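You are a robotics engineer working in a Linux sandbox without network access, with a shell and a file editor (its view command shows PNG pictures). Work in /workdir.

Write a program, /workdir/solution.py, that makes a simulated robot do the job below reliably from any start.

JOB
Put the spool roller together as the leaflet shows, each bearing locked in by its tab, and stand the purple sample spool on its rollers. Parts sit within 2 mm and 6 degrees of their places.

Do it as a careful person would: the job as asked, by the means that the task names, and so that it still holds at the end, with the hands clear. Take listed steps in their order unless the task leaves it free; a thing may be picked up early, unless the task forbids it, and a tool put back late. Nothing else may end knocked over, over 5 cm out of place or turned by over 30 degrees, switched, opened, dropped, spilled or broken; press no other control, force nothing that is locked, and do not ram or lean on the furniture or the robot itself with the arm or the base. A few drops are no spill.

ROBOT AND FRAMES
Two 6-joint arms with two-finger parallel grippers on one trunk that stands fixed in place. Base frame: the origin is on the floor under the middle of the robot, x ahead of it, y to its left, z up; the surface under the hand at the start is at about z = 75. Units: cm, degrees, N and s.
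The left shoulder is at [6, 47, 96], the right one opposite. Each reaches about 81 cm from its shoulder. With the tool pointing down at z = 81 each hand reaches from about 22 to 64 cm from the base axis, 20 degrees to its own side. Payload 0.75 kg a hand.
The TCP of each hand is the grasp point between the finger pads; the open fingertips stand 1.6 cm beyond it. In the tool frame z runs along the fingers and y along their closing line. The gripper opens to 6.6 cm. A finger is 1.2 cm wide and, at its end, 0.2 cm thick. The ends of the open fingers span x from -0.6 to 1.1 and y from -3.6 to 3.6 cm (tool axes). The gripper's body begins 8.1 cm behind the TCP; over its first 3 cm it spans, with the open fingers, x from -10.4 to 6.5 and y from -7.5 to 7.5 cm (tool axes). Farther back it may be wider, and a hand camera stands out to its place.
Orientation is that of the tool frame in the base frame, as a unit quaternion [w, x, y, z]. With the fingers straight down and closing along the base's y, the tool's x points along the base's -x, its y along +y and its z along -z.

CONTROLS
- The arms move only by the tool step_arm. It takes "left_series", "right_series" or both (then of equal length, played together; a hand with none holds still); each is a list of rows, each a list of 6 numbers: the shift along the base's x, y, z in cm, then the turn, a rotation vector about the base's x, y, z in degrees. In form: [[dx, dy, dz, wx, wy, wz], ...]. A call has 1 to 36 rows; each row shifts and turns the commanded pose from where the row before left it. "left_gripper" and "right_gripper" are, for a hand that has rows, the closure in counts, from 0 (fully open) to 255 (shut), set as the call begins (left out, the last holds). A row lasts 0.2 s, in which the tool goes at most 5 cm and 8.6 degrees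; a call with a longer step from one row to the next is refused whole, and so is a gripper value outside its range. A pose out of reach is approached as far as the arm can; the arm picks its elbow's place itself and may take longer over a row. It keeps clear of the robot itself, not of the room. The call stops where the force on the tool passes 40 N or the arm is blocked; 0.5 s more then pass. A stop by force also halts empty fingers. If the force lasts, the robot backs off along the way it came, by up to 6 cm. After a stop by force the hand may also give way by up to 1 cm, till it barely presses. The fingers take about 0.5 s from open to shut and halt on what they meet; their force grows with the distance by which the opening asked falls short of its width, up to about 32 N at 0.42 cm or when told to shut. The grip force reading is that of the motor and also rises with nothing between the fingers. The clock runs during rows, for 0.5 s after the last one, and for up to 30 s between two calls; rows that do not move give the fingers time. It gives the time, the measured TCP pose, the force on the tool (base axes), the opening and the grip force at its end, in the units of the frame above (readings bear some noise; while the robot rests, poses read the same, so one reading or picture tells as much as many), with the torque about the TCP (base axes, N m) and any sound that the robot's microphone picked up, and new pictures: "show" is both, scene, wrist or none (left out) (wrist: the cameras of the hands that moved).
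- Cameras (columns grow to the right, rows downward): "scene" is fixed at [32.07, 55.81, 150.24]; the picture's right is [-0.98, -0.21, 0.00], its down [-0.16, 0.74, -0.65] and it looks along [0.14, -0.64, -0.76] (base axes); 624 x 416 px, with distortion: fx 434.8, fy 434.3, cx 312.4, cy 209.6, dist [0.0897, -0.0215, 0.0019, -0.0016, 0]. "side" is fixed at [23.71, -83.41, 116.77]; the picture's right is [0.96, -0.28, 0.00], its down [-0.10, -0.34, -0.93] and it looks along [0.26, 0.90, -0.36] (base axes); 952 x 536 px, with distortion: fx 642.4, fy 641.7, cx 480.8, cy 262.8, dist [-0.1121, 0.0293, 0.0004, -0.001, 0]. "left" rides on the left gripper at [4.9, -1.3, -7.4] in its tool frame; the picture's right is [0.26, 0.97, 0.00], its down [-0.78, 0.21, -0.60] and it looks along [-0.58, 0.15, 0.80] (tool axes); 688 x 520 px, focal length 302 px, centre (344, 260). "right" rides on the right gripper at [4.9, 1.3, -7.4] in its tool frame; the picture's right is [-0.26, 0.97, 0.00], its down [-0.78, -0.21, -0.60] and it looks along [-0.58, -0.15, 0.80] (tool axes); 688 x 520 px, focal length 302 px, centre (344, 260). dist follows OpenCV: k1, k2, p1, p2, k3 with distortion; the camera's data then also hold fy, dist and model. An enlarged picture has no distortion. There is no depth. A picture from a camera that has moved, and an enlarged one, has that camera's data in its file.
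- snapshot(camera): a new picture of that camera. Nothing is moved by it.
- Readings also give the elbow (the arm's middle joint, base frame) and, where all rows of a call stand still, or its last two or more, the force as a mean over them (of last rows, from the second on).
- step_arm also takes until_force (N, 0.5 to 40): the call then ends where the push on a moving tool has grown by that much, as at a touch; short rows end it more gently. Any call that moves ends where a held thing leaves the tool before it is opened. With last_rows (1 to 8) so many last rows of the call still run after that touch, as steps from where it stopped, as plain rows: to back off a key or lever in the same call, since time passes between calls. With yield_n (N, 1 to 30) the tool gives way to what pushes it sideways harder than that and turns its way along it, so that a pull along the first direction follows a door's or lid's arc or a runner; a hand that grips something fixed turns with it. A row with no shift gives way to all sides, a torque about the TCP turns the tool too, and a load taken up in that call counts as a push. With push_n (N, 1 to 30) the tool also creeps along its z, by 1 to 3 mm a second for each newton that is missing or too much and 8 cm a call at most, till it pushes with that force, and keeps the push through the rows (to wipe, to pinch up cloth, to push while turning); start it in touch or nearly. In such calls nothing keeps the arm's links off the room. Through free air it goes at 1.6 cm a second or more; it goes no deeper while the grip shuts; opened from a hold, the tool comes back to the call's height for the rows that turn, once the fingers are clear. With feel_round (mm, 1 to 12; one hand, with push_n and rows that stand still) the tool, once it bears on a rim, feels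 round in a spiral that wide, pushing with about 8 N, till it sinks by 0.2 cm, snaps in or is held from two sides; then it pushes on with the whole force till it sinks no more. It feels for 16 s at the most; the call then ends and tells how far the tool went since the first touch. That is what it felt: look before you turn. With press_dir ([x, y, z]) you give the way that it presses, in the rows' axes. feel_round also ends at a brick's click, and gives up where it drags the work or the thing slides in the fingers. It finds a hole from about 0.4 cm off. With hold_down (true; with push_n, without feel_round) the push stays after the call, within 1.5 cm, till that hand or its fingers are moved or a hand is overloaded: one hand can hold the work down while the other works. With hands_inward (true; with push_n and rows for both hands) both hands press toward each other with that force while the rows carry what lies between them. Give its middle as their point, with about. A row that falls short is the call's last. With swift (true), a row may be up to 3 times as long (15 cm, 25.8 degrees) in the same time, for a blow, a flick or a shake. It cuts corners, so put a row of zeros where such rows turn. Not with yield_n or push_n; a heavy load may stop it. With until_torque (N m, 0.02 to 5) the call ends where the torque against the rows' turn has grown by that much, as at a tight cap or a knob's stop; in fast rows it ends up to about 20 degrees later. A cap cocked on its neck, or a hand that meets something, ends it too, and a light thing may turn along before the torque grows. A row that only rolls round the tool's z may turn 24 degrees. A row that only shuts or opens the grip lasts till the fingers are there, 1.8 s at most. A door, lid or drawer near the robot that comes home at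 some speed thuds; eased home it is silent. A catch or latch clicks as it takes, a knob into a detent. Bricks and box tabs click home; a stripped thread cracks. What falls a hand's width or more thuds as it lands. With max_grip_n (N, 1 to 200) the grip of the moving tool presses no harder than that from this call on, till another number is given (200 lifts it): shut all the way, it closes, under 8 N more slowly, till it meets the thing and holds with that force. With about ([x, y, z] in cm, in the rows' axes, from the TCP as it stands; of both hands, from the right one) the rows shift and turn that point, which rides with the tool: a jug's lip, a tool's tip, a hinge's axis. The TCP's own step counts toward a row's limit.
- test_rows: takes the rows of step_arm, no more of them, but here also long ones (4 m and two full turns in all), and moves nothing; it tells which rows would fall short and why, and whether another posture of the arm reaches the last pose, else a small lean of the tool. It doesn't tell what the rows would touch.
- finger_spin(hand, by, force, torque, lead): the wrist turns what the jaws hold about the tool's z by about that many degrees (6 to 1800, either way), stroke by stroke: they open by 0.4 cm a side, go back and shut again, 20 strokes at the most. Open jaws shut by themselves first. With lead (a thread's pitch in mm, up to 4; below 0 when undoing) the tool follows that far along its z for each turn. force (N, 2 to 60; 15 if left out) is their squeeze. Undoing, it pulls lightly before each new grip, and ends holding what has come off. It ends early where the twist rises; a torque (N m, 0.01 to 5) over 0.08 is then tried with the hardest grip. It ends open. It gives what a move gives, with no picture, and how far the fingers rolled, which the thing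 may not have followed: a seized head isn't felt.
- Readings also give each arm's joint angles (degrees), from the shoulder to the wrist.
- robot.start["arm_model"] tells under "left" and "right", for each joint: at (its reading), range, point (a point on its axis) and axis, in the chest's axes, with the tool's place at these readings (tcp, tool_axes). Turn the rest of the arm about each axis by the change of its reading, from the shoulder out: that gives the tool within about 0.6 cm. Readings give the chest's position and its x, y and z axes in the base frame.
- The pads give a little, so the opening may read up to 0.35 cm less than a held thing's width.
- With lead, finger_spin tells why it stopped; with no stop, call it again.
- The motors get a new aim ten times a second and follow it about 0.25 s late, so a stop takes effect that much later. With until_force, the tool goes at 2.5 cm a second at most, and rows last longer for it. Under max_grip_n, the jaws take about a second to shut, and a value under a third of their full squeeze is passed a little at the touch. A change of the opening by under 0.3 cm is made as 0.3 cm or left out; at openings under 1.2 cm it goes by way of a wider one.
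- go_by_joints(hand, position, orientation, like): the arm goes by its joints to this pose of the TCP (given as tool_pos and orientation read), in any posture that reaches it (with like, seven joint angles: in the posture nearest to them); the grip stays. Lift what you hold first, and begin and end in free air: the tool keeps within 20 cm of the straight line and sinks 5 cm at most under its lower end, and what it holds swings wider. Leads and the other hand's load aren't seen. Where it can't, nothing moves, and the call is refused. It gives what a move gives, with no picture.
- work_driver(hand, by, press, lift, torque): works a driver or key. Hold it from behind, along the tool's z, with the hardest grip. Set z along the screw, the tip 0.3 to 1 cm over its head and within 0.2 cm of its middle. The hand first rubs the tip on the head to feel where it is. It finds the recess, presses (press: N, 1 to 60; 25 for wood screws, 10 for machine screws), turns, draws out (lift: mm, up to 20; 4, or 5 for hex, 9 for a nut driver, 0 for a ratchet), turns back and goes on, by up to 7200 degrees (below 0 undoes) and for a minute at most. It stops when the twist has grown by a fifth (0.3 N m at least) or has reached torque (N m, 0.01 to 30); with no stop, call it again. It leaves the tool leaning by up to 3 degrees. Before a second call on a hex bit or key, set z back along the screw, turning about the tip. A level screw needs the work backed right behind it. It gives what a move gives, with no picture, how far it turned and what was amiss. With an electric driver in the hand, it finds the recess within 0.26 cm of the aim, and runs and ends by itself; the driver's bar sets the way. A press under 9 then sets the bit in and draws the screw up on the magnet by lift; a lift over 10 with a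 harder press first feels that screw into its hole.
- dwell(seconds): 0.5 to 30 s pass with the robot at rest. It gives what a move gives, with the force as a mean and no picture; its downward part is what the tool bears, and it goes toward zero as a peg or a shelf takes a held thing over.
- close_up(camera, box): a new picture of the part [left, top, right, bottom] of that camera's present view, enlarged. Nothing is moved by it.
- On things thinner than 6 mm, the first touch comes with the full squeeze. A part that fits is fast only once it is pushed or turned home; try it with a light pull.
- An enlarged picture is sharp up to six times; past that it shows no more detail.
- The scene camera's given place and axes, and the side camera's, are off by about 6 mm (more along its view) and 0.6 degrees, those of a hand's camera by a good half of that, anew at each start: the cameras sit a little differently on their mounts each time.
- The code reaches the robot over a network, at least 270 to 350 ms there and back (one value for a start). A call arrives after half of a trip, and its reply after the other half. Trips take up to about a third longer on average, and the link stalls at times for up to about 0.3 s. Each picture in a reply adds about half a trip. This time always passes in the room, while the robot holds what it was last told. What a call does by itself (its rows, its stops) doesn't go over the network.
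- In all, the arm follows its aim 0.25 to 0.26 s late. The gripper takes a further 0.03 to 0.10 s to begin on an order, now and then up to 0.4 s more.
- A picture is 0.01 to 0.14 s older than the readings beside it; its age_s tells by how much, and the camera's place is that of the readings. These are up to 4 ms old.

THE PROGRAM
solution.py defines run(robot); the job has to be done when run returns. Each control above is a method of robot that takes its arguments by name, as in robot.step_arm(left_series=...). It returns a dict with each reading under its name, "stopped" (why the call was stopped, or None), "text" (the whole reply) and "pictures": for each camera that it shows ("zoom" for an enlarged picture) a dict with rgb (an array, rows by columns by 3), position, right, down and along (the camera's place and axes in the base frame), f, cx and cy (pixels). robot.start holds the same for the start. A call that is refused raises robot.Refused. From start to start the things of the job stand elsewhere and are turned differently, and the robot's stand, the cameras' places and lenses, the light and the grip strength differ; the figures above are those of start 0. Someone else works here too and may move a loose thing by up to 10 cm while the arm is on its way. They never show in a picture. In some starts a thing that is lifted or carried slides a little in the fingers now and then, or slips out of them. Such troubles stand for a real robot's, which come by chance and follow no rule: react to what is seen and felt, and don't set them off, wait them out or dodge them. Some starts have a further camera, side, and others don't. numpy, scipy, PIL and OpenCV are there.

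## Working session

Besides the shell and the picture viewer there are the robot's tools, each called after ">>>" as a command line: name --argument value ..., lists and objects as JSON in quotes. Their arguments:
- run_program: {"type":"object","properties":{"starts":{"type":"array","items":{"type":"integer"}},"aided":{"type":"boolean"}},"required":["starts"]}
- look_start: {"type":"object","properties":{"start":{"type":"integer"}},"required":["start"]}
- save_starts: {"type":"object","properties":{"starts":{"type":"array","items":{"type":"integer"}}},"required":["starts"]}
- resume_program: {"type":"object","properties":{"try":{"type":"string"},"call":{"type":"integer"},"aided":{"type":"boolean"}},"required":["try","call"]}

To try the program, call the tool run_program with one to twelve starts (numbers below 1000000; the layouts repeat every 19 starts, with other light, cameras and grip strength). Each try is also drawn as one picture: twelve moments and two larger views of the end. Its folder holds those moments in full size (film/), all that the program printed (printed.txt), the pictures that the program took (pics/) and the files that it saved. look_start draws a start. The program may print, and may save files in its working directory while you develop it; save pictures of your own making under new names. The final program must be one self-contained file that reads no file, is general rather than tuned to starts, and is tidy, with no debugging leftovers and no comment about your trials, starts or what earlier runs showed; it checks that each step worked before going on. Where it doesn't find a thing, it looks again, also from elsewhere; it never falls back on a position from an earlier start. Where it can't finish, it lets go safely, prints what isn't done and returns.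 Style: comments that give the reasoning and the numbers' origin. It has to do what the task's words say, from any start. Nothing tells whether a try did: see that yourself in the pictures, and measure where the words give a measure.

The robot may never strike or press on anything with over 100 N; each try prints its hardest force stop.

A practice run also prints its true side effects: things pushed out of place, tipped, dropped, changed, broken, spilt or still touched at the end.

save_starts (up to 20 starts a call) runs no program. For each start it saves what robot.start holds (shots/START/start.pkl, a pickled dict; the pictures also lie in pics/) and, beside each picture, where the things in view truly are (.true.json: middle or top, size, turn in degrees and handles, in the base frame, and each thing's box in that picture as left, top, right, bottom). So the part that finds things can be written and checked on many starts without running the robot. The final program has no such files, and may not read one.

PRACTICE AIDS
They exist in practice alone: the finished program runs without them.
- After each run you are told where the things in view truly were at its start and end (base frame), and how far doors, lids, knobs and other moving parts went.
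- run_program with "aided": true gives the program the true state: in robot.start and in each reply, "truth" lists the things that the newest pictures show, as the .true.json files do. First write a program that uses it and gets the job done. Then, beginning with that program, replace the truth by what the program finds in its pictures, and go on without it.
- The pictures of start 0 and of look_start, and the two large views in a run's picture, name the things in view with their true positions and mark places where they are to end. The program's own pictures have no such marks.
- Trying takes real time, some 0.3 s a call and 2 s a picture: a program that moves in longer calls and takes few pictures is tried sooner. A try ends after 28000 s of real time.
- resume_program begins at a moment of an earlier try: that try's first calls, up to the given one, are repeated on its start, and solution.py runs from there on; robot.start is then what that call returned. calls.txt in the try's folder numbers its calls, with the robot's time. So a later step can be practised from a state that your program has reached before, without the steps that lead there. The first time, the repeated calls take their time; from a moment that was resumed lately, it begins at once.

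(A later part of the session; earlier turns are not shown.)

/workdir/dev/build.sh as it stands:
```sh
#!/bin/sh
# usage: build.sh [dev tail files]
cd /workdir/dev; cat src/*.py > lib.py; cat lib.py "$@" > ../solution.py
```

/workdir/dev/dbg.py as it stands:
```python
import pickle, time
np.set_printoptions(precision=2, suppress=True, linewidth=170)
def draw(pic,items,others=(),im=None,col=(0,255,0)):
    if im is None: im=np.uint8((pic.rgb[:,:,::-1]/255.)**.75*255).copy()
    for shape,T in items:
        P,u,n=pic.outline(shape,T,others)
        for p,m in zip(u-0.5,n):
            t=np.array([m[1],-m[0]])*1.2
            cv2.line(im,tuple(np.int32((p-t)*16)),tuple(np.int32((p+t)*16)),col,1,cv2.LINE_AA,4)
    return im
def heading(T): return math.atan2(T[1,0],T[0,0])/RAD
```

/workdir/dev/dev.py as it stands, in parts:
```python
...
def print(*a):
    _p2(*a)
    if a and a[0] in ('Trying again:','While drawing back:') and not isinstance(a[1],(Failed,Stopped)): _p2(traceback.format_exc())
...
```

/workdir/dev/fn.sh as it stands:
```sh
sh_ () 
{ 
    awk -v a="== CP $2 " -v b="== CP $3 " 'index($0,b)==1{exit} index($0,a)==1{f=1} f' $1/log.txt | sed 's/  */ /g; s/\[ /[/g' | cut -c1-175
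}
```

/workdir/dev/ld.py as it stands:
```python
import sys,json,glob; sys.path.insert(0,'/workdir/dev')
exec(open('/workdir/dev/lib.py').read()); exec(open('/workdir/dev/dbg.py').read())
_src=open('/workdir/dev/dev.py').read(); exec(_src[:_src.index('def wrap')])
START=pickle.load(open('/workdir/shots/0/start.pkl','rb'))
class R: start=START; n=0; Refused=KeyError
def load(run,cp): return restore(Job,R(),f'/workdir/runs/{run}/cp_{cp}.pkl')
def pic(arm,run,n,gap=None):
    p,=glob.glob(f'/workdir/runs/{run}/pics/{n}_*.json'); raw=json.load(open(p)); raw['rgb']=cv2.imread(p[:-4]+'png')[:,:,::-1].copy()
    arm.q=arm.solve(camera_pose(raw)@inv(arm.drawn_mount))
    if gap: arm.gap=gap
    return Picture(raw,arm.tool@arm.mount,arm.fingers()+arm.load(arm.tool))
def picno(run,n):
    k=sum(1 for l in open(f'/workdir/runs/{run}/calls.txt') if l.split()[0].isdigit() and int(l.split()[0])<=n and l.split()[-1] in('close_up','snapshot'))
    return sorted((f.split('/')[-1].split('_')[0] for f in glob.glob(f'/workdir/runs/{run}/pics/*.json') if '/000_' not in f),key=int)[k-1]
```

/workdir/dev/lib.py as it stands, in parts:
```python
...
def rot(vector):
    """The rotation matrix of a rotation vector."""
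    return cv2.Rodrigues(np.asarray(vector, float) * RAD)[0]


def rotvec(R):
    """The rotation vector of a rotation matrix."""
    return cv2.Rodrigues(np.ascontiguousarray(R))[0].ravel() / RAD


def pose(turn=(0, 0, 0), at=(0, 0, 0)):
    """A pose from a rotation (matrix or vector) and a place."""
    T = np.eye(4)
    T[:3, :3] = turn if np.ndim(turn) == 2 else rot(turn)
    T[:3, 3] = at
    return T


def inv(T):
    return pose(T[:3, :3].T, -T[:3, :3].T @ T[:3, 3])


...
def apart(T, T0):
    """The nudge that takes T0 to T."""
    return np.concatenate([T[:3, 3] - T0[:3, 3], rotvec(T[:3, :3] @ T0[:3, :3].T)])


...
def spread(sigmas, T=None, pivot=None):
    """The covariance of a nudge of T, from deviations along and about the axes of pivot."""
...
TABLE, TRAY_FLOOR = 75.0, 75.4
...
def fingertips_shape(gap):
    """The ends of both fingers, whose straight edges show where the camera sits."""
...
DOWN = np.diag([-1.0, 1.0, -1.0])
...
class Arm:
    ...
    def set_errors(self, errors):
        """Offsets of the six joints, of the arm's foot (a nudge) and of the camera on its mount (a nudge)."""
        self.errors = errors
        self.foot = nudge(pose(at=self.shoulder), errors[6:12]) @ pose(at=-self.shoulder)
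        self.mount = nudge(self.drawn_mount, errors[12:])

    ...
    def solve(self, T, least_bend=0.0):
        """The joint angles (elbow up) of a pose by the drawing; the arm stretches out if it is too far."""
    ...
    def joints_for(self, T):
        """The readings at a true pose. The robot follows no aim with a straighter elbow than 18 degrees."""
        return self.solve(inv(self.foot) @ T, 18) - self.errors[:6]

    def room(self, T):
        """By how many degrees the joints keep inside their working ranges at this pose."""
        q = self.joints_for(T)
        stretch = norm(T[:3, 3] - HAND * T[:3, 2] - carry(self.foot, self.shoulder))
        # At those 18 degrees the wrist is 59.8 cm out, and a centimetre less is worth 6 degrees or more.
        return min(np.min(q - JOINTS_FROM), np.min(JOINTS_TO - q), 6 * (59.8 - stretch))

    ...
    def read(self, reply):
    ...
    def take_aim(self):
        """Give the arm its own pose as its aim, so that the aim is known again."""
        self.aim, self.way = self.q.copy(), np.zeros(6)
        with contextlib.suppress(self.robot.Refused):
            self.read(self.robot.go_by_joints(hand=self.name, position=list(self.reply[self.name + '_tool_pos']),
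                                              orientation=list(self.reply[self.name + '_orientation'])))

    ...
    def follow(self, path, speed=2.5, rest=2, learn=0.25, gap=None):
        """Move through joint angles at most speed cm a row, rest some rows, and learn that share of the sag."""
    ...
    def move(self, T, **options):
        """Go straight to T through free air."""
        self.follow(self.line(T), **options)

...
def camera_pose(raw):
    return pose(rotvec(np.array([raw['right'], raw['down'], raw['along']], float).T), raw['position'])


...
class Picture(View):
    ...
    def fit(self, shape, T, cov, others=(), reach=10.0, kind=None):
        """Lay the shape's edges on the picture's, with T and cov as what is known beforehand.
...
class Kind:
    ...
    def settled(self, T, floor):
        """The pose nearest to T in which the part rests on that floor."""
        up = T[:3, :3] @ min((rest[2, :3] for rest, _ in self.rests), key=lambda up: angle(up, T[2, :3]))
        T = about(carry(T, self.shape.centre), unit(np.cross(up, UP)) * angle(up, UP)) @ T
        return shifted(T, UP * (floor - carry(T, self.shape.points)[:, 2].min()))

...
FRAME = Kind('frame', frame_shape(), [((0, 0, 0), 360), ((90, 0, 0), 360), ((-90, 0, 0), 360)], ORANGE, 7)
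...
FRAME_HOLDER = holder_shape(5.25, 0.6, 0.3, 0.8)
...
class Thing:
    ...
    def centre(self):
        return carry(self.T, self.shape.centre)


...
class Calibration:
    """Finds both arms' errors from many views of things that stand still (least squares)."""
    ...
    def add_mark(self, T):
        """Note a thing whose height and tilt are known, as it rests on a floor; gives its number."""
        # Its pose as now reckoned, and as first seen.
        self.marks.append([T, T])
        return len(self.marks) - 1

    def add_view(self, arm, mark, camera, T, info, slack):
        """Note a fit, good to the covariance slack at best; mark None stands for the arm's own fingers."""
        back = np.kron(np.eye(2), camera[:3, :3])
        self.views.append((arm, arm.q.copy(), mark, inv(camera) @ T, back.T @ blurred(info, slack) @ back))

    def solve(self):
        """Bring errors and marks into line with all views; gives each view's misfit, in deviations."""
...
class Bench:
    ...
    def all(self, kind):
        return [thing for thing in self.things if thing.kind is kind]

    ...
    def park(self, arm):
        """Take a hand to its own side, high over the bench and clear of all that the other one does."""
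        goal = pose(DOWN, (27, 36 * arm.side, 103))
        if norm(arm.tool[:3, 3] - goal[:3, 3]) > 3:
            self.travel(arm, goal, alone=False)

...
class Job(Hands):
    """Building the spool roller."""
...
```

```bash
cd /workdir/runs; . ../dev/fn.sh; sh_ 042_start152 270 319 | cut -c1-190; grep -n "Trying\|== CP" 042_start152/log.txt | sed -n 8,50p | cut -c1-120
```

```text
== CP 270 build_in bearing t 603 cpu 76 pics 98
 take_aim 270 left q [49.9 48.76 51.93 -0.54 66.62 141.11] slack [0.32 -1.13 1.01 -0.16 -0.27 -0.03] sag [0.34 -0.14 0.32 -0.34 -0.34 0.51]
 look bearing True [43.34 -22.31 76.49] [0.05 -0.01 0. 0.05 0.04 0.18] sp 0.00 sh 0.82 vw 0.98 col 1.00 p058_look_bearing
 take 275 right bearing cost 3.9 w 2.20 gap 3.10 lean 25 [43.34 -22.31 76.49]
 last look 1.00 p059_lastlook
 shut 2.07
 took gap 2.07 miss [0. -0.02 -0.04 -0.02 0. 0. ]
 hold 286 True [0.05 -0.05 0.01 0.18 0.35 0.39] raw [0.06 -0.05 -0. 0.19 0.35 0.39] lean 24 sp 0.59 sh 0.82 vw 0.91 col 1.00 p060_hold
 assembly 287 right True [-0.05 0.01 0.03 0.41 -0.08 0.36] z 75.01 whole 0.88 sp 0.04 sh 0.92 vw 0.61 col 0.79 p061_asm
 cradle 287
 glide 290 [-0.01 0.09 0.48 0.14 0.1 -0.26] F [-2.4 -4. 0.8]
 lean 291 [-0.06 0.08 0.05 0.24 0.38 -0.06] F [-1.5 -1.3 1.9]
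 assembly 296 right True [0.03 0.02 0.01 0.16 -0.01 0.05] z 75.02 whole 0.86 sp 0.00 sh 0.96 vw 0.82 col 0.96 p062_asm
 sits 297 right bearing False [0.02 -1.12 -0.08 39.99 -0.47 -1.3 ] out 1.45 sp 0.47 sh 0.56 vw 0.66 col 0.88 p063_sits
 assembly 299 right True [0.01 -0. -0.01 -0.02 -0.09 -0.12] z 75.01 whole 0.86 sp 0.06 sh 0.93 vw 0.88 col 0.93 p064_asm
 sits 300 right bearing False [-0. -0.8 0.18 28.27 -0.87 3.84] out 1.45 sp 0.62 sh 0.59 vw 0.82 col 0.86 p065_sits
 assembly 302 right True [-0.05 -0. -0.01 -0.01 -0.06 0.05] z 75.00 whole 0.89 sp 0.05 sh 0.91 vw 0.90 col 0.82 p066_asm
 sits 303 right bearing False [0.18 -0.84 0.3 36.8 0.36 -23.97] out 1.45 sp 0.57 sh 0.53 vw 0.62 col 1.00 p067_sits
 assembly 305 right True [0.12 0.01 0. 0.12 -0.19 -0.4 ] z 75.01 whole 0.85 sp 0.13 sh 0.96 vw 0.89 col 0.95 p068_asm
 sits 306 right bearing False [0.27 -0.91 0.14 10.02 0.25 28.01] out 1.45 sp 0.86 sh 0.57 vw 0.75 col 0.89 p069_sits
 look bearing False [40.65 -7.72 78.78] [0. 0. 0. 0. 0. 0.] sp 0.00 sh 0.64 vw 0.09 col 0.00 p070_look_bearing
 FIND AGAIN bearing [40.65 -7.72 78.78]
 recognise right bearing no [42.51 -1.12 77.41] sp 0.49 sh 0.59 vw 0.85 col 0.71 p071_rec_bearing_n
 recognise right bearing no [40.84 -13.17 76.18] sp 0.00 sh 0.50 vw 1.00 col 0.95 p072_rec_bearing_n
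 recognise right bearing no [43.59 -6.9 77.43] sp 0.77 sh 0.59 vw 0.75 col 0.94 p073_rec_bearing_n
 recognise right bearing no [40.85 -13.58 75.41] sp 0.12 sh 0.50 vw 0.70 col 0.74 p074_rec_bearing_n
 recognise right bearing no [42.48 -2.59 77.39] sp 0.20 sh 0.57 vw 0.74 col 0.35 p075_rec_bearing_n
 recognise right bearing no [44.06 -6.43 77.4 ] sp 0.75 sh 0.59 vw 0.31 col 1.00 p076_rec_bearing_n
 recognise right bearing no [44.03 -6.59 77.25] sp 0.72 sh 0.60 vw 0.45 col 1.00 p077_rec_bearing_n
 recognise right bearing no [45.01 -0.65 77.4 ] sp 0.50 sh 0.54 vw 0.91 col 0.88 p078_rec_bearing_n
 recognise right bearing no [40.87 -13.53 75.37] sp 0.13 sh 0.55 vw 0.70 col 0.71 p079_rec_bearing_n
 recognise right bearing YES [40.87 -13.09 76.04] sp 0.00 sh 0.64 vw 1.00 col 1.00 p080_rec_bearing_y
 scan right [40.94 -7.72 76. ] t 689 cpu 102 []
Trying again: the bearing does not sit right
 recover 319 [(6.59, array([-2.55, 1.37, -19.14, -45.67, 5.17, -145.1 ]))]
188:Trying again: the bearing does not sit right
190:== CP 319 build_in bearing t 689 cpu 102 pics 123
206:== CP 351 build_in bearing t 766 cpu 108 pics 130
221:== CP 384 push_home bearing t 836 cpu 113 pics 137
249:== CP 428 build_in bearing t 911 cpu 121 pics 145
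264:== CP 459 build_in bearing t 973 cpu 126 pics 152
269:Trying again: no grasp suits the bearing
271:== CP 464 build_in bearing t 985 cpu 130 pics 155
298:Trying again: the fingers shut to the wrong width for the bearing
300:== CP 508 build_in bearing t 1076 cpu 150 pics 179
316:Trying again: no grasp suits the bearing
318:== CP 528 build_in bearing t 1120 cpu 162 pics 192
336:Trying again: the fingers shut to the wrong width for the bearing
338:== CP 563 build_in bearing t 1215 cpu 173 pics 208
356:Trying again: the fingers shut to the wrong width for the bearing
358:== CP 598 build_in bearing t 1297 cpu 185 pics 224
381:Trying again: no grasp suits the bearing
383:== CP 627 build_in bearing t 1352 cpu 202 pics 244
408:Trying again: the fingers shut to the wrong width for the bearing
424:== CP 673 build_in bearing t 1477 cpu 217 pics 266
```

```bash
cd /workdir/dev; cat > /tmp/vf2.py <<'E'
import sys; sys.path.insert(0,'/workdir/dev')
from ld import *
import os,re
from multiprocessing import Pool
def one(run):
    cp=sorted(int(f[3:-4]) for f in os.listdir(f'/workdir/runs/{run}') if f.startswith('cp_'))[1]
    b=load(run,cp)
    ns=sorted((f.split('/')[-1].split('_')[0] for f in glob.glob(f'/workdir/runs/{run}/pics/*.json') if '/000_' not in f),key=int)[:40]
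    out=[]
    for n in ns:
        p,=glob.glob(f'/workdir/runs/{run}/pics/{n}_*.json'); raw=json.load(open(p))
        if 330<raw['cy']<385 and 600<raw['f']<1000:
            arm=b.left if len(out)<2 else b.right
            gap=3.0 if raw['f']>800 else 6.6
            P=pic(arm,run,n,gap)
            T,info,share=P.fit(fingertips_shape(gap),arm.tool,spread([0.15]*3+[1.5]*3),reach=12)
            out.append((apart(inv(arm.tool)@T,np.eye(4)),share))
    return run,b.left.errors,b.right.errors,out
runs=sorted(os.path.basename(d) for d in glob.glob('/workdir/runs/04[02]_*'))
with Pool(8) as p: R=p.map(one,runs)
for run,l,r,out in R:
    print(run[-3:],'L mount',l[12:],'R mount',r[12:],len(out))
    if len(out)==4: print('     L',out[0][0][[1,3,4,5]],out[1][0][[1,3,4,5]],' R',out[2][0][[1,3,4,5]],out[3][0][[1,3,4,5]])
E
OMP_NUM_THREADS=1 python3 /tmp/vf2.py; nproc
```

```text
136 L mount [ 0.22 -0.17  0.1   0.08  0.21  0.24] R mount [ 0.47 -0.2  -0.05  0.01 -0.21 -0.04] 0
137 L mount [ 0.11 -0.13 -0.61  0.52 -0.13  0.04] R mount [-0.26 -0.19  0.03  0.02 -0.22  0.21] 2
138 L mount [ 0.01  0.08 -0.53  0.07 -0.05  0.15] R mount [ 0.36 -0.23 -0.08 -0.03  0.05 -0.02] 1
139 L mount [ 0.31 -0.37 -0.19  0.17  0.04 -0.02] R mount [-0.39  0.01  0.51 -0.19 -0.46  0.12] 2
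140 L mount [-0.33 -0.29  0.18  0.02  0.23  0.15] R mount [ 0.44 -0.07  0.08 -0.27 -0.39 -0.09] 2
141 L mount [-0.01 -0.05  0.05 -0.27  0.3  -0.25] R mount [-0.46  0.64  0.06  0.22  0.15 -0.04] 3
142 L mount [ 0.28 -0.07 -0.33  0.15 -0.06  0.14] R mount [ 0.17  0.11  0.42 -0.02 -0.08 -0.19] 2
143 L mount [-0.28 -0.02 -0.15 -0.14 -0.02  0.02] R mount [-0.17 -0.1   0.01  0.28 -0.22 -0.31] 2
144 L mount [-0.18 -0.29 -0.14  0.01  0.03  0.07] R mount [-0.22  0.2   0.7   0.13 -0.11  0.34] 2
145 L mount [-0.2   0.26  0.56 -0.18  0.28 -0.05] R mount [-0.19 -0.24 -0.15  0.19 -0.73 -0.06] 2
146 L mount [-0.71  0.34  0.42  0.4   0.16 -0.18] R mount [-0.15  0.16  0.72  0.32 -0.27  0.1 ] 2
147 L mount [-0.04 -0.3  -0.67  0.28  0.02  0.02] R mount [ 0.06  0.63 -0.02  0.37 -0.36 -0.08] 2
148 L mount [ 0.32  0.1   0.06  0.22  0.22 -0.21] R mount [ 0.18 -0.02 -0.38 -0.53  0.08 -0.1 ] 1
149 L mount [-0.15  0.29  0.08  0.11 -0.21 -0.15] R mount [ 0.31 -0.04 -0.22 -0.55  0.28 -0.3 ] 2
150 L mount [ 0.05 -0.   -0.52 -0.11  0.38 -0.01] R mount [ 0.41  0.03 -0.5  -0.27 -0.19  0.14] 2
151 L mount [ 0.3  -0.14 -0.27  0.12  0.62  0.23] R mount [-0.04  0.3  -0.29 -0.3   0.04 -0.11] 1
152 L mount [-0.52  0.2   0.54 -0.04 -0.08  0.23] R mount [-0.15  0.34  0.19 -0.11  0.03 -0.07] 4
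     L [ 0.01 -0.37 -0.18 -0.23] [ 0.02  0.13 -0.13  0.12]  R [-0.03  0.78 -0.48  0.13] [-0.03  0.37 -0.42 -0.24]
153 L mount [-0.13 -0.11 -0.14 -0.19  0.05  0.23] R mount [ 0.2   0.3   0.32  0.39 -0.4  -0.06] 2
154 L mount [-0.42  0.   -0.36 -0.04  0.33  0.01] R mount [-0.27  0.3   1.09  0.27  0.02 -0.  ] 2
155 L mount [-0.59  0.19  0.63  0.25  0.19  0.05] R mount [-0.04 -0.06  0.24 -0.26  0.11 -0.02] 3
156 L mount [ 0.43  0.34 -0.46  0.19  0.43  0.  ] R mount [ 0.13  0.07  0.03  0.12  0.68 -0.1 ] 0
157 L mount [ 0.33  0.01 -0.08 -0.03 -0.34 -0.03] R mount [ 0.21  0.14 -0.14  0.03  0.15 -0.1 ] 0
158 L mount [ 0.06  0.3  -0.11 -0.26 -0.24 -0.05] R mount [-0.21 -0.04  0.11  0.2   0.03 -0.02] 3
159 L mount [ 0.44 -0.37 -0.11 -0.07  0.16 -0.08] R mount [-0.2   0.05  0.07  0.08  0.19 -0.07] 2
2
```

```bash
cd /workdir/dev; cat > /tmp/vf2.py <<'E'
import sys; sys.path.insert(0,'/workdir/dev')
from ld import *
import os,re
def views(run):
    """Calibration views: (arm name, mark, picture number)."""
    L=open(f'/workdir/runs/{run}/log.txt').read().split('\n')
    L=L[:[i for i,l in enumerate(L) if l.startswith('== CP')][1]]
    cal=[l.split()[1:3] for l in L if l.startswith('  cal ')]
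    first=[i for i,l in enumerate(L) if l.startswith('  cal ')][0]
    skip=sum(l.startswith('  scan') or l.startswith('  recognise') for l in L[:first])
    ns=sorted((f.split('/')[-1].split('_')[0] for f in glob.glob(f'/workdir/runs/{run}/pics/*.json') if '/000_' not in f),key=int)
    if len(cal)!=24 or any('FIND' in l for l in L[:first+26]): return None
    return [(a,m,n) for (a,m),n in zip(cal,ns[skip:])]
def one(run):
    cp=sorted(int(f[3:-4]) for f in os.listdir(f'/workdir/runs/{run}') if f.startswith('cp_'))[1]
    b=load(run,cp); V=views(run)
    if not V: return
    out=[]
    for a,m,n in V:
        if m=='None':
            arm=getattr(b,a); gap=3.0 if len(out)%2==0 else 6.6
            P=pic(arm,run,n,gap)
            T,info,share=P.fit(fingertips_shape(gap),arm.tool,spread([0.15]*3+[1.5]*3),reach=12)
            out.append((apart(inv(arm.tool)@T,np.eye(4)),share))
    return np.array([o[0] for o in out])
if __name__=='__main__':
    runs=sorted(os.path.basename(d) for d in glob.glob('/workdir/runs/04[02]_*'))
    A=[]
    for run in runs:
        out=one(run)
        if out is None: continue
        A.append(out)
        print(run[-3:],'L',out[0][[1,3,4,5]],out[1][[1,3,4,5]],' R',out[2][[1,3,4,5]],out[3][[1,3,4,5]])
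    A=np.array(A); print(A.mean(0)); print(A.std(0))
E
OMP_NUM_THREADS=1 python3 /tmp/vf2.py
```

```text
136 L [-0.01 -0.32 -0.19 -0.29] [-0.01 -0.25 -0.08 -0.04]  R [ 0.01  0.35 -0.53  0.3 ] [ 0.01  0.15 -0.49  0.06]
137 L [-0.01 -0.31 -0.25 -0.31] [-0.    0.19 -0.09  0.11]  R [ 0.03  0.12 -0.46  0.16] [ 0.02 -0.39 -0.22 -0.22]
138 L [-0.   -0.28 -0.07 -0.24] [ 0.    0.07 -0.07  0.09]  R [ 0.03  0.06 -0.47  0.21] [ 0.02 -0.22 -0.29 -0.03]
139 L [-0.01 -0.38 -0.17 -0.29] [-0.   -0.01 -0.1   0.13]  R [ 0.02 -0.13 -0.34 -0.1 ] [ 0.02 -0.2  -0.29 -0.13]
140 L [-0.01 -0.36 -0.2  -0.22] [-0.    0.12 -0.3   0.16]  R [ 0.05  0.18 -0.34  0.46] [ 0.04 -0.06 -0.4   0.05]
141 L [-0.   -0.33 -0.39 -0.06] [ 0.01  0.28 -0.16  0.39]  R [-0.01  0.72  0.01  0.23] [-0.01  0.21 -0.11 -0.24]
142 L [ 0.02 -0.59 -0.28 -0.19] [ 0.03 -0.19 -0.16  0.19]  R [-0.03  0.6  -0.36  0.42] [-0.03  0.25 -0.41  0.04]
143 L [ 0.   -0.48 -0.26 -0.25] [ 0.01  0.05 -0.34  0.12]  R [-0.03  0.65 -0.43  0.35] [-0.04  0.14 -0.24 -0.03]
144 L [-0.01 -0.31 -0.32 -0.19] [ 0.    0.26 -0.18  0.24]  R [-0.02  0.63 -0.4  -0.12] [-0.03  0.2  -0.28 -0.52]
145 L [-0.   -0.5  -0.22 -0.17] [ 0.01 -0.   -0.06  0.23]  R [-0.    0.59 -0.36  0.26] [-0.02  0.13 -0.14 -0.01]
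146 L [-0.   -0.38 -0.   -0.09] [ 0.01 -0.02 -0.    0.2 ]  R [ 0.01  0.46 -0.46  0.32] [ 0.    0.07 -0.39 -0.07]
147 L [ 0.   -0.41 -0.4  -0.27] [ 0.01  0.07 -0.28  0.1 ]  R [-0.05  0.67 -0.57  0.18] [-0.05  0.29 -0.51 -0.21]
148 L [-0.01 -0.18 -0.35 -0.15] [-0.    0.11 -0.15  0.11]  R [ 0.03  0.12 -0.2   0.33] [ 0.03 -0.23 -0.11 -0.02]
149 L [-0.01 -0.21 -0.36 -0.07] [ 0.    0.21 -0.29  0.25]  R [ 0.03  0.08 -0.31  0.45] [ 0.03 -0.23 -0.36  0.14]
150 L [-0.01 -0.62 -0.24 -0.18] [ 0.   -0.02 -0.03  0.26]  R [ 0.06  0.32 -0.54  0.06] [ 0.05 -0.09 -0.37 -0.28]
151 L [-0.01 -0.2  -0.35 -0.48] [-0.01  0.05 -0.35 -0.16]  R [ 0.05  0.34 -0.53  0.3 ] [ 0.04 -0.05 -0.48 -0.07]
152 L [ 0.01 -0.37 -0.18 -0.23] [ 0.02  0.13 -0.13  0.12]  R [-0.03  0.78 -0.48  0.13] [-0.03  0.37 -0.42 -0.24]
153 L [ 0.01 -0.6  -0.36 -0.26] [ 0.02 -0.1  -0.27  0.11]  R [-0.03  0.59 -0.6   0.2 ] [-0.04  0.19 -0.45 -0.21]
154 L [-0.   -0.33 -0.31 -0.16] [ 0.    0.11 -0.32  0.13]  R [-0.01  0.62 -0.55  0.28] [-0.02  0.23 -0.67 -0.1 ]
155 L [-0.01 -0.49 -0.24 -0.2 ] [ 0.01  0.19 -0.2   0.23]  R [ 0.04  0.3  -0.51  0.37] [ 0.03 -0.19 -0.29 -0.01]
156 L [-0.   -0.41 -0.24 -0.33] [ 0.01 -0.07 -0.3   0.07]  R [-0.01  0.31  0.01  0.22] [-0.01  0.12  0.03  0.01]
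157 L [-0.01 -0.22 -0.51 -0.11] [-0.01  0.05 -0.52  0.25]  R [-0.02  0.68 -0.29  0.23] [-0.03  0.41 -0.31 -0.13]
158 L [-0.01 -0.29 -0.31 -0.21] [ 0.    0.12 -0.13  0.11]  R [ 0.03  0.08 -0.22  0.18] [ 0.02 -0.41 -0.04 -0.19]
159 L [ 0.   -0.41 -0.36 -0.13] [ 0.   -0.09 -0.5   0.27]  R [-0.    0.43 -0.09  0.15] [-0.02 -0.12 -0.05 -0.31]
[[-0.02 -0.    0.04 -0.37 -0.27 -0.21]
 [ 0.    0.   -0.01  0.05 -0.21  0.15]
 [-0.03  0.01  0.04  0.4  -0.38  0.23]
 [-0.01 -0.   -0.01  0.02 -0.3  -0.11]]
[[0.01 0.01 0.02 0.12 0.11 0.09]
 [0.01 0.01 0.02 0.13 0.14 0.11]
 [0.03 0.03 0.03 0.25 0.17 0.14]
 [0.03 0.03 0.03 0.23 0.17 0.14]]
```

```bash
cd /workdir/dev; cat > /tmp/vf3.py <<'E'
import sys; sys.path.insert(0,'/workdir/dev'); sys.path.insert(0,'/tmp')
from vf2 import *
D={}
for run in sorted(os.path.basename(d) for d in glob.glob('/workdir/runs/04[02]_*')):
    cp=sorted(int(f[3:-4]) for f in os.listdir(f'/workdir/runs/{run}') if f.startswith('cp_'))[1]
    b=load(run,cp); V=views(run)
    if not V: continue
    frames=sorted(b.all(FRAME),key=lambda f:-f.centre[1]); out=[]; k=0
    for a,m,n in V:
        arm=getattr(b,a)
        if m=='None':
            gap=3.0 if k%2==0 else 6.6; k+=1
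            P=pic(arm,run,n,gap)
            T,info,share=P.fit(fingertips_shape(gap),arm.tool,spread([0.15]*3+[0.4]*3),reach=12); mark=None
        else:
            P=pic(arm,run,n,6.6); mark=int(m); T=frames[mark].T
            T,info,share=P.fit(FRAME.shape,T,spread([1,1,1,4,4,4]),P.fingers+[(FRAME_HOLDER,T)],10)
            T,info,share=P.fit(FRAME.shape,T,spread([1,1,1,4,4,4]),P.fingers+[(FRAME_HOLDER,T)],5)
        out.append(dict(arm=a,mark=mark,q=arm.q.copy(),camera=P.camera,T=T,info=info,share=share))
    D[run]=dict(views=out,drawn=[a.drawn_mount for a in b.arms],errors=[a.errors for a in b.arms],frames=[f.T for f in frames])
    print(run,min(v['share'] for v in out))
pickle.dump(D,open('/tmp/calviews.pkl','wb'))
E
OMP_NUM_THREADS=1 python3 /tmp/vf3.py | tr '\n' ' '
cat > /tmp/vf4.py <<'E'
import sys; sys.path.insert(0,'/workdir/dev')
from ld import *
D=pickle.load(open('/tmp/calviews.pkl','rb'))
b=load('042_start152',107)
def cal(d,use):
    for a,m,e in zip(b.arms,d['drawn'],d['errors']): a.drawn_mount=m; a.set_errors(e.copy())
    c=Calibration(b.arms)
    for T in d['frames']: c.add_mark(FRAME.settled(T,TRAY_FLOOR))
    vs=[v for v in d['views'] if use(v)]
    for v in vs:
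        arm=getattr(b,v['arm']); arm.q=v['q']
        c.add_view(arm,v['mark'],v['camera'],v['T'],v['info'],spread([0.015]*3+[0.08]*3) if v['mark'] is not None else spread([0.01,0.01,0.03,.4,.4,.4]))
    c.solve(); m=c.solve()
    return vs,m,c
if __name__=='__main__':
  for run,d in D.items():
    vs,m,c=cal(d,lambda v: v['mark']=={'left':0,'right':1}[v['arm']])
    e0=[a.errors.copy() for a in b.arms]
    print(run[-3:],'mis L %.2f R %.2f'%tuple(np.sqrt(np.mean([x*x for v,x in zip(vs,m) if v['arm']==a])) for a in('left','right')),'dmount L',(e0[0]-d['errors'][0])[12:],'R',(e0[1]-d['errors'][1])[12:])
E
python3 /tmp/vf4.py
```

```text
040_start136 0.8957169459962756 040_start137 0.9030303030303031 040_start138 0.8685121107266436 040_start139 0.8778054862842892 040_start140 0.9002267573696145 040_start141 0.8778054862842892 040_start142 0.8997668997668997 040_start143 0.8932926829268293 040_start144 0.8899082568807339 040_start145 0.8848484848484849 040_start146 0.9058823529411765 040_start147 0.9144144144144144 042_start148 0.8666666666666667 042_start149 0.8978805394990366 042_start150 0.9072847682119205 042_start151 0.9102803738317757 042_start152 0.9064039408866995 042_start153 0.9050847457627119 042_start154 0.8856447688564477 042_start155 0.8607594936708861 042_start156 0.84375 042_start157 0.8807017543859649 042_start158 0.8416666666666667 042_start159 0.8728813559322034 136 mis L 0.44 R 0.64 dmount L [ 0.02 -0.07  0.02 -0.13 -0.05 -0.14] R [-0.1   0.06 -0.    0.07  0.17  0.06]
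137 mis L 0.50 R 0.61 dmount L [ 0.02 -0.04  0.04 -0.09 -0.04 -0.09] R [-0.02  0.09 -0.    0.19  0.05 -0.11]
138 mis L 0.40 R 0.69 dmount L [-0.   -0.04  0.03 -0.07  0.01 -0.09] R [-0.02  0.17  0.02  0.29  0.04 -0.01]
139 mis L 0.49 R 0.66 dmount L [ 0.03 -0.02  0.02 -0.07 -0.1   0.03] R [-0.07  0.05  0.    0.11  0.15 -0.23]
140 mis L 0.49 R 0.69 dmount L [ 0.02 -0.04  0.04 -0.09 -0.04 -0.  ] R [-0.06  0.11 -0.02  0.21  0.13  0.05]
141 mis L 0.61 R 0.98 dmount L [-0.04  0.03  0.05  0.01  0.08  0.21] R [ 0.06 -0.05  0.06 -0.06 -0.13 -0.02]
142 mis L 0.41 R 0.61 dmount L [ 0.    0.06 -0.    0.13  0.01 -0.05] R [-0.06 -0.12  0.03 -0.29  0.1   0.31]
143 mis L 0.89 R 0.42 dmount L [-0.03  0.05  0.01  0.12  0.08 -0.16] R [-0.02 -0.09 -0.03 -0.21  0.03  0.22]
144 mis L 0.54 R 0.44 dmount L [ 0.   -0.02  0.05 -0.04 -0.02  0.03] R [-0.06 -0.06 -0.06 -0.06  0.14 -0.3 ]
145 mis L 0.51 R 0.54 dmount L [ 0.02  0.   -0.01 -0.01 -0.04  0.04] R [-0.07 -0.04  0.03 -0.11  0.13  0.15]
146 mis L 0.68 R 0.47 dmount L [ 0.07  0.03  0.08  0.05 -0.16  0.04] R [-0.13 -0.   -0.05  0.    0.29 -0.04]
147 mis L 0.63 R 0.53 dmount L [-0.02  0.02  0.04  0.07  0.03 -0.1 ] R [-0.09 -0.07 -0.01 -0.15  0.2  -0.05]
148 mis L 0.90 R 0.61 dmount L [-0.03 -0.05 -0.07 -0.16  0.11  0.03] R [ 0.04  0.13  0.05  0.26 -0.11  0.03]
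149 mis L 0.80 R 0.86 dmount L [-0.02 -0.01  0.03 -0.07  0.04  0.12] R [ 0.07  0.19  0.04  0.3  -0.16  0.25]
150 mis L 0.65 R 0.45 dmount L [ 0.04 -0.01  0.11 -0.02 -0.08  0.05] R [-0.08  0.02 -0.03  0.06  0.18 -0.16]
151 mis L 0.49 R 0.45 dmount L [-0.01 -0.06  0.06 -0.11 -0.01 -0.28] R [-0.07  0.07  0.01  0.17  0.15 -0.09]
152 mis L 0.83 R 0.59 dmount L [ 0.02  0.03  0.03  0.1  -0.08 -0.18] R [-0.06 -0.13 -0.01 -0.29  0.14 -0.04]
153 mis L 0.57 R 0.53 dmount L [-0.    0.05  0.01  0.12  0.01 -0.1 ] R [-0.06 -0.09 -0.05 -0.21  0.12  0.1 ]
154 mis L 0.60 R 0.47 dmount L [ 0.01  0.02  0.08  0.06 -0.05 -0.06] R [-0.1  -0.1  -0.14 -0.21  0.24  0.03]
155 mis L 0.59 R 0.79 dmount L [ 0.01 -0.01 -0.   -0.03 -0.02  0.01] R [-0.09  0.12  0.01  0.19  0.17 -0.  ]
156 mis L 0.58 R 0.71 dmount L [-0.02 -0.01  0.04  0.01  0.02 -0.17] R [ 0.1  -0.06  0.04 -0.14 -0.23  0.2 ]
157 mis L 0.49 R 0.52 dmount L [-0.09 -0.01 -0.01 -0.06  0.19  0.08] R [ 0.05 -0.09  0.05 -0.17 -0.1   0.07]
158 mis L 0.43 R 0.65 dmount L [-0.01 -0.04 -0.03 -0.09  0.02 -0.04] R [ 0.05  0.1   0.05  0.22 -0.13 -0.07]
159 mis L 0.62 R 0.65 dmount L [-0.03  0.    0.03 -0.04  0.07  0.11] R [ 0.08 -0.02  0.05 -0.05 -0.19  0.01]
```

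```bash
cd /workdir/dev; cat > /tmp/vf5.py <<'E'
import sys; sys.path.insert(0,'/workdir/dev')
from ld import *
np.set_printoptions(precision=3)
D=pickle.load(open('/tmp/calviews.pkl','rb'))
for i in (0,1):
    M=[d['drawn'][i] for d in D.values()]
    A=np.array([apart(m,M[0]) for m in M]); print(M[0][:3,3],rotvec(M[0][:3,:3])); print(A.std(0))
    if i==1:
        for r,a in zip(D,A-A.mean(0)): print(r[-3:],a)
E
python3 /tmp/vf5.py
```

```text
[ 4.876 -1.336 -7.407] [-31.207 -23.865  72.43 ]
[0.027 0.032 0.02  0.071 0.055 0.062]
[ 4.759  1.339 -7.432] [-25.676 -33.423 100.811]
[0.081 0.095 0.013 0.065 0.061 0.074]
136 [-0.073  0.047 -0.006  0.022  0.002  0.02 ]
137 [ 0.025  0.098 -0.004 -0.05  -0.069  0.046]
138 [-0.     0.118 -0.004 -0.056  0.097  0.002]
139 [-0.058  0.047 -0.019 -0.123  0.026 -0.116]
140 [-0.026  0.118  0.015  0.041  0.042 -0.089]
141 [ 0.147 -0.042  0.01   0.04   0.052  0.039]
142 [-0.005 -0.163  0.004 -0.094  0.074 -0.022]
143 [-0.    -0.103  0.017  0.06  -0.022  0.171]
144 [-0.078 -0.049 -0.021  0.122  0.04  -0.044]
145 [-0.037 -0.043 -0.018  0.085  0.082 -0.077]
146 [-0.126 -0.003  0.     0.022  0.072  0.103]
147 [-0.093 -0.077  0.034  0.053 -0.058  0.032]
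148 [ 0.075  0.103  0.005 -0.026  0.035  0.01 ]
149 [ 0.093  0.143  0.013 -0.021 -0.091  0.122]
150 [-0.11   0.052 -0.008 -0.065  0.011  0.031]
151 [-0.056  0.117 -0.015  0.025 -0.013 -0.024]
152 [-0.035 -0.108  0.006  0.072 -0.008 -0.129]
153 [-0.017 -0.138  0.001 -0.078 -0.113 -0.12 ]
154 [-0.055 -0.097  0.006  0.026 -0.019  0.043]
155 [-0.051  0.113  0.007  0.005  0.022 -0.029]
156 [ 0.13  -0.072 -0.016 -0.046  0.074  0.029]
157 [ 0.12  -0.087 -0.013  0.109 -0.095 -0.018]
158 [ 0.102  0.088 -0.003 -0.065 -0.082 -0.039]
159 [ 0.127 -0.062  0.009 -0.058 -0.056  0.06 ]
```

```bash
cd /workdir/dev; cat > e27.py <<'E'
np.set_printoptions(precision=3)
def run(robot):
    b=Job(robot)
    for arm in b.arms: print('start',arm.name,arm.drawn_mount[:3,3],rotvec(arm.drawn_mount[:3,:3]))
    def probe(arm):
        r=robot.step_arm(**{arm.name+'_series':[[0]*6]},show='wrist'); arm.read(r)
        M=inv(arm.read_pose)@camera_pose(r['pictures'][arm.name])
        z,=robot.close_up(camera=arm.name,box=[100,100,400,400])['pictures'].values()
        s=robot.snapshot(camera=arm.name)
        M2=inv(arm.read_pose)@camera_pose(z)
        print(arm.name,M[:3,3],rotvec(M[:3,:3]),'zoom',apart(M2,M),[k for k in s if 'pos' in k])
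    for arm in b.arms: probe(arm)
    for arm in b.arms: arm.take_aim(); probe(arm)
    for arm in b.arms: b.park(arm); probe(arm)
    for arm in b.arms:
        for yaw in (40,-60):
            arm.move(pose(rot((0,0,yaw))@rot((0,-15,0))@DOWN,(40,25*arm.side,95)))
            before=arm.read_pose
            z,=robot.close_up(camera=arm.name,box=[100,100,400,400])['pictures'].values()
            M=inv(before)@camera_pose(z); print('  after move',M[:3,3],rotvec(M[:3,:3]))
            probe(arm); print('  creep',apart(arm.read_pose,before))
E
./build.sh dbg.py e27.py
```

```text
(no output)
```

>>> run_program --starts '[152,149]'

```text
start 152: the program ran to its end; ended at 54 s after 42 calls; force stops 0; side effects: none; picture: runs/043_start152/film.png
truly, at the start (base frame, cm): roller base middle [52.6, -3.9, 75.7], turned -78.0 degrees; side frame middle [47.2, 10.9, 77.9], turned 91.0 degrees; roller middle [53.2, 19.4, 76.7], turned -89.0 degrees; small bearing middle [42.0, 16.2, 76.5], turned -89.0 degrees; locking tab middle [41.4, 20.9, 77.2], turned -89.0 degrees; small bearing middle [47.0, 16.3, 76.5], turned -89.0 degrees; locking tab middle [46.9, 21.1, 77.2], turned -89.0 degrees; side frame middle [46.6, -18.5, 77.9], turned -93.0 degrees; roller middle [53.3, -31.1, 76.7], turned -123.0 degrees; small bearing middle [42.8, -22.0, 76.5], turned -51.0 degrees; locking tab middle [42.3, -33.4, 75.9], turned 32.0 degrees; small bearing middle [46.3, -23.8, 76.5], turned -93.0 degrees; locking tab middle [46.4, -33.1, 75.9], turned -10.0 degrees; filament guide middle [46.7, 31.3, 77.7], turned -89.0 degrees; sample spool middle [45.5, -39.6, 82.0], turned -93.0 degrees; roller tray middle [46.9, 23.3, 75.6], turned -89.0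 degrees
truly, at the end (base frame, cm): roller base middle [52.6, -3.9, 75.7], turned -78.0 degrees; side frame middle [47.2, 10.9, 77.9], turned 91.0 degrees; roller middle [53.2, 19.4, 76.7], turned -89.0 degrees; small bearing middle [42.0, 16.2, 76.5], turned -89.0 degrees; locking tab middle [41.4, 20.9, 77.2], turned -89.0 degrees; small bearing middle [47.0, 16.3, 76.5], turned -89.0 degrees; locking tab middle [46.9, 21.1, 77.2], turned -89.0 degrees; side frame middle [46.6, -18.5, 77.9], turned -93.0 degrees; roller middle [53.3, -31.1, 76.7], turned -123.0 degrees; small bearing middle [42.8, -22.0, 76.5], turned -51.0 degrees; locking tab middle [42.3, -33.4, 75.9], turned 32.0 degrees; small bearing middle [46.3, -23.8, 76.5], turned -93.0 degrees; locking tab middle [46.4, -33.1, 75.9], turned -10.0 degrees; filament guide middle [46.7, 31.3, 77.7], turned -89.0 degrees; sample spool middle [45.5, -39.6, 82.0], turned -93.0 degrees; roller tray middle [46.9, 23.3, 75.6], turned -89.0 degrees
start left [ 4.882 -1.236 -7.426] [-31.083 -24.037  72.275]
start right [ 4.797  1.184 -7.421] [-25.683 -33.425 100.65 ]
left [ 4.886 -1.266 -7.39 ] [-31.14  -23.988  72.294] zoom [ 0.01  -0.     0.    -0.007  0.002  0.001] []
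right [ 4.792  1.174 -7.416] [-25.679 -33.379 100.662] zoom [ 0.     0.     0.    -0.004 -0.003  0.002] []
left [ 4.876 -1.251 -7.396] [-31.15  -24.059  72.279] zoom [-0.    -0.     0.01  -0.011  0.01  -0.001] []
right [ 4.78   1.193 -7.453] [-25.612 -33.472 100.75 ] zoom [-0.     0.     0.01   0.015  0.011 -0.001] []
left [ 4.886 -1.259 -7.404] [-31.121 -23.961  72.292] zoom [ 0.01  -0.     0.01  -0.002  0.004 -0.001] []
right [ 4.76   1.161 -7.419] [-25.614 -33.349 100.604] zoom [ 0.01  -0.    -0.     0.002  0.007 -0.   ] []
  after move [ 4.859 -1.254 -7.393] [-31.072 -23.875  72.304]
left [ 4.869 -1.248 -7.385] [-31.049 -23.903  72.293] zoom [-0.001 -0.014  0.     0.012 -0.002  0.002] []
  creep [ 0.02 -0.02  0.02  0.    0.    0.  ]
  after move [ 4.877 -1.284 -7.403] [-31.192 -24.047  72.305]
left [ 4.893 -1.288 -7.397] [-31.217 -24.053  72.301] zoom [-0.003 -0.    -0.01  -0.001 -0.008 -0.003] []
  creep [ 0.03 -0.01  0.02  0.    0.    0.  ]
  after move [ 4.814  1.15  -7.406] [-25.661 -33.24  100.621]
right [ 4.824  1.156 -7.398] [-25.698 -33.262 100.606] zoom [-0.01  -0.006 -0.008  0.001 -0.01  -0.008] []
  creep [0.02 0.02 0.02 0.   0.   0.  ]
  after move [ 4.715  1.307 -7.399] [-25.656 -33.386 100.672]
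right [ 4.73   1.3   -7.382] [-25.79  -33.386 100.714] zoom [ 0.006  0.005 -0.012 -0.006  0.004  0.006] []
  creep [ 0.02   0.01   0.02   0.057  0.099 -0.008]

start 149: the program ran to its end; ended at 59 s after 42 calls; force stops 0; side effects: none; picture: runs/043_start149/film.png
truly, at the start (base frame, cm): roller base middle [55.9, -4.4, 75.7], turned -86.0 degrees; side frame middle [48.3, 9.0, 77.9], turned 95.0 degrees; roller middle [53.8, 17.9, 76.7], turned -85.0 degrees; small bearing middle [42.9, 13.9, 76.5], turned -85.0 degrees; locking tab middle [42.0, 18.6, 77.2], turned -85.0 degrees; small bearing middle [47.9, 14.3, 76.5], turned -85.0 degrees; locking tab middle [47.5, 19.1, 77.2], turned -85.0 degrees; side frame middle [47.3, -19.0, 77.9], turned -89.0 degrees; roller middle [53.7, -27.3, 76.7], turned -89.0 degrees; small bearing middle [42.4, -24.5, 76.5], turned -89.0 degrees; locking tab middle [42.0, -29.3, 77.2], turned -89.0 degrees; small bearing middle [47.4, -24.4, 76.5], turned -89.0 degrees; locking tab middle [45.1, -33.9, 75.9], turned 97.0 degrees; filament guide middle [46.6, 29.3, 77.7], turned -85.0 degrees; sample spool middle [47.8, -40.2, 82.0], turned -89.0 degrees; spool tray middle [47.5, -31.4, 75.6], turned -89.0 degrees
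truly, at the end (base frame, cm): roller base middle [55.9, -4.4, 75.7], turned -86.0 degrees; side frame middle [48.3, 9.0, 77.9], turned 95.0 degrees; roller middle [53.8, 17.9, 76.7], turned -85.0 degrees; small bearing middle [42.9, 13.9, 76.5], turned -85.0 degrees; locking tab middle [42.0, 18.6, 77.2], turned -85.0 degrees; small bearing middle [47.9, 14.3, 76.5], turned -85.0 degrees; locking tab middle [47.5, 19.1, 77.2], turned -85.0 degrees; side frame middle [47.3, -19.0, 77.9], turned -89.0 degrees; roller middle [53.7, -27.3, 76.7], turned -89.0 degrees; small bearing middle [42.4, -24.5, 76.5], turned -89.0 degrees; locking tab middle [42.0, -29.3, 77.2], turned -89.0 degrees; small bearing middle [47.4, -24.4, 76.5], turned -89.0 degrees; locking tab middle [45.1, -33.9, 75.9], turned 97.0 degrees; filament guide middle [46.6, 29.3, 77.7], turned -85.0 degrees; sample spool middle [47.8, -40.2, 82.0], turned -89.0 degrees; roller tray middle [47.3, 21.3, 75.6], turned -85.0 degrees
start left [ 4.848 -1.325 -7.408] [-31.193 -24.065  72.499]
start right [ 4.925  1.435 -7.413] [-25.767 -33.483 100.912]
left [ 4.824 -1.335 -7.402] [-31.212 -23.979  72.491] zoom [ 0.     0.     0.    -0.004  0.003 -0.001] []
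right [ 4.918  1.43  -7.41 ] [-25.754 -33.437 100.812] zoom [ 0.01   0.     0.    -0.001  0.005  0.   ] []
left [ 4.863 -1.316 -7.405] [-31.329 -24.028  72.492] zoom [-0.    -0.     0.01  -0.016  0.012 -0.002] []
right [ 4.894  1.424 -7.461] [-25.72  -33.409 100.851] zoom [-0.    -0.01   0.01   0.013  0.016  0.001] []
left [ 4.853 -1.315 -7.412] [-31.17  -23.985  72.503] zoom [ 0.    -0.     0.01  -0.004  0.007 -0.005] []
right [ 4.92  1.43 -7.42] [-25.694 -33.369 100.803] zoom [ 0.    -0.01   0.01   0.008  0.012  0.003] []
  after move [ 4.859 -1.301 -7.396] [-31.106 -24.127  72.449]
left [ 4.86  -1.287 -7.396] [-31.08  -24.16   72.436] zoom [ 0.004 -0.008 -0.011  0.013 -0.001  0.001] []
  creep [ 0.02 -0.03  0.01  0.    0.    0.  ]
  after move [ 4.829 -1.274 -7.401] [-31.258 -23.963  72.616]
left [ 4.826 -1.256 -7.398] [-31.127 -24.029  72.554] zoom [-0.005  0.009  0.001 -0.006 -0.007 -0.   ] []
  creep [ 0.02   0.     0.02   0.042 -0.155  0.021]
  after move [ 4.8    1.438 -7.445] [-25.779 -33.523 100.785]
right [ 4.805  1.432 -7.439] [-25.749 -33.446 100.799] zoom [-0.01  -0.006 -0.008 -0.001 -0.019 -0.005] []
  creep [ 0.03   0.03   0.03   0.039 -0.107 -0.005]
  after move [ 4.98   1.292 -7.502] [-25.666 -33.207 100.958]
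right [ 4.98   1.305 -7.491] [-25.653 -33.336 100.983] zoom [ 0.008  0.005 -0.002 -0.013  0.003  0.01 ] []
  creep [ 0.02   0.02   0.02   0.106 -0.044  0.069]
```

```bash
cd /workdir/dev; cat > e27.py <<'E'
np.set_printoptions(precision=3)
def run(robot):
    b=Job(robot); out=[]
    for arm in b.arms: arm.take_aim()
    for arm in b.arms: b.park(arm)
    rng=np.random.default_rng(1)
    for arm in b.arms:
        for yaw in (0,40,90,130,60,-20,-70,-110,-40,10,50,0):
            for _ in range(50):
                T=pose(rot((0,0,yaw*arm.side))@rot((rng.uniform(-35,35),rng.uniform(-35,35),0))@DOWN,(rng.uniform(32,50),rng.uniform(-2,32)*arm.side,rng.uniform(94,100)))
                if arm.room(T)>5: break
            else: continue
            arm.follow([arm.joints_for(T)],4,rest=3); before=arm.read_pose
            z,=robot.close_up(camera=arm.name,box=[100,100,400,400])['pictures'].values()
            r=robot.step_arm(**{arm.name+'_series':[[0]*6]},show='wrist'); arm.read(r)
            p=arm.read_pose; ja=r[arm.name+'_joint angles']
            arm.read(robot.dwell(seconds=5))
            out.append(dict(arm=arm.name,before=before,zoom=camera_pose(z),read=p,cam=camera_pose(r['pictures'][arm.name]),later=arm.read_pose,ja=ja,chest=(r['chest position'],r['chest axes'])))
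        b.park(arm)
    pickle.dump(out,open('pairs.pkl','wb'))
E
./build.sh dbg.py e27.py
```

```text
(no output)
```

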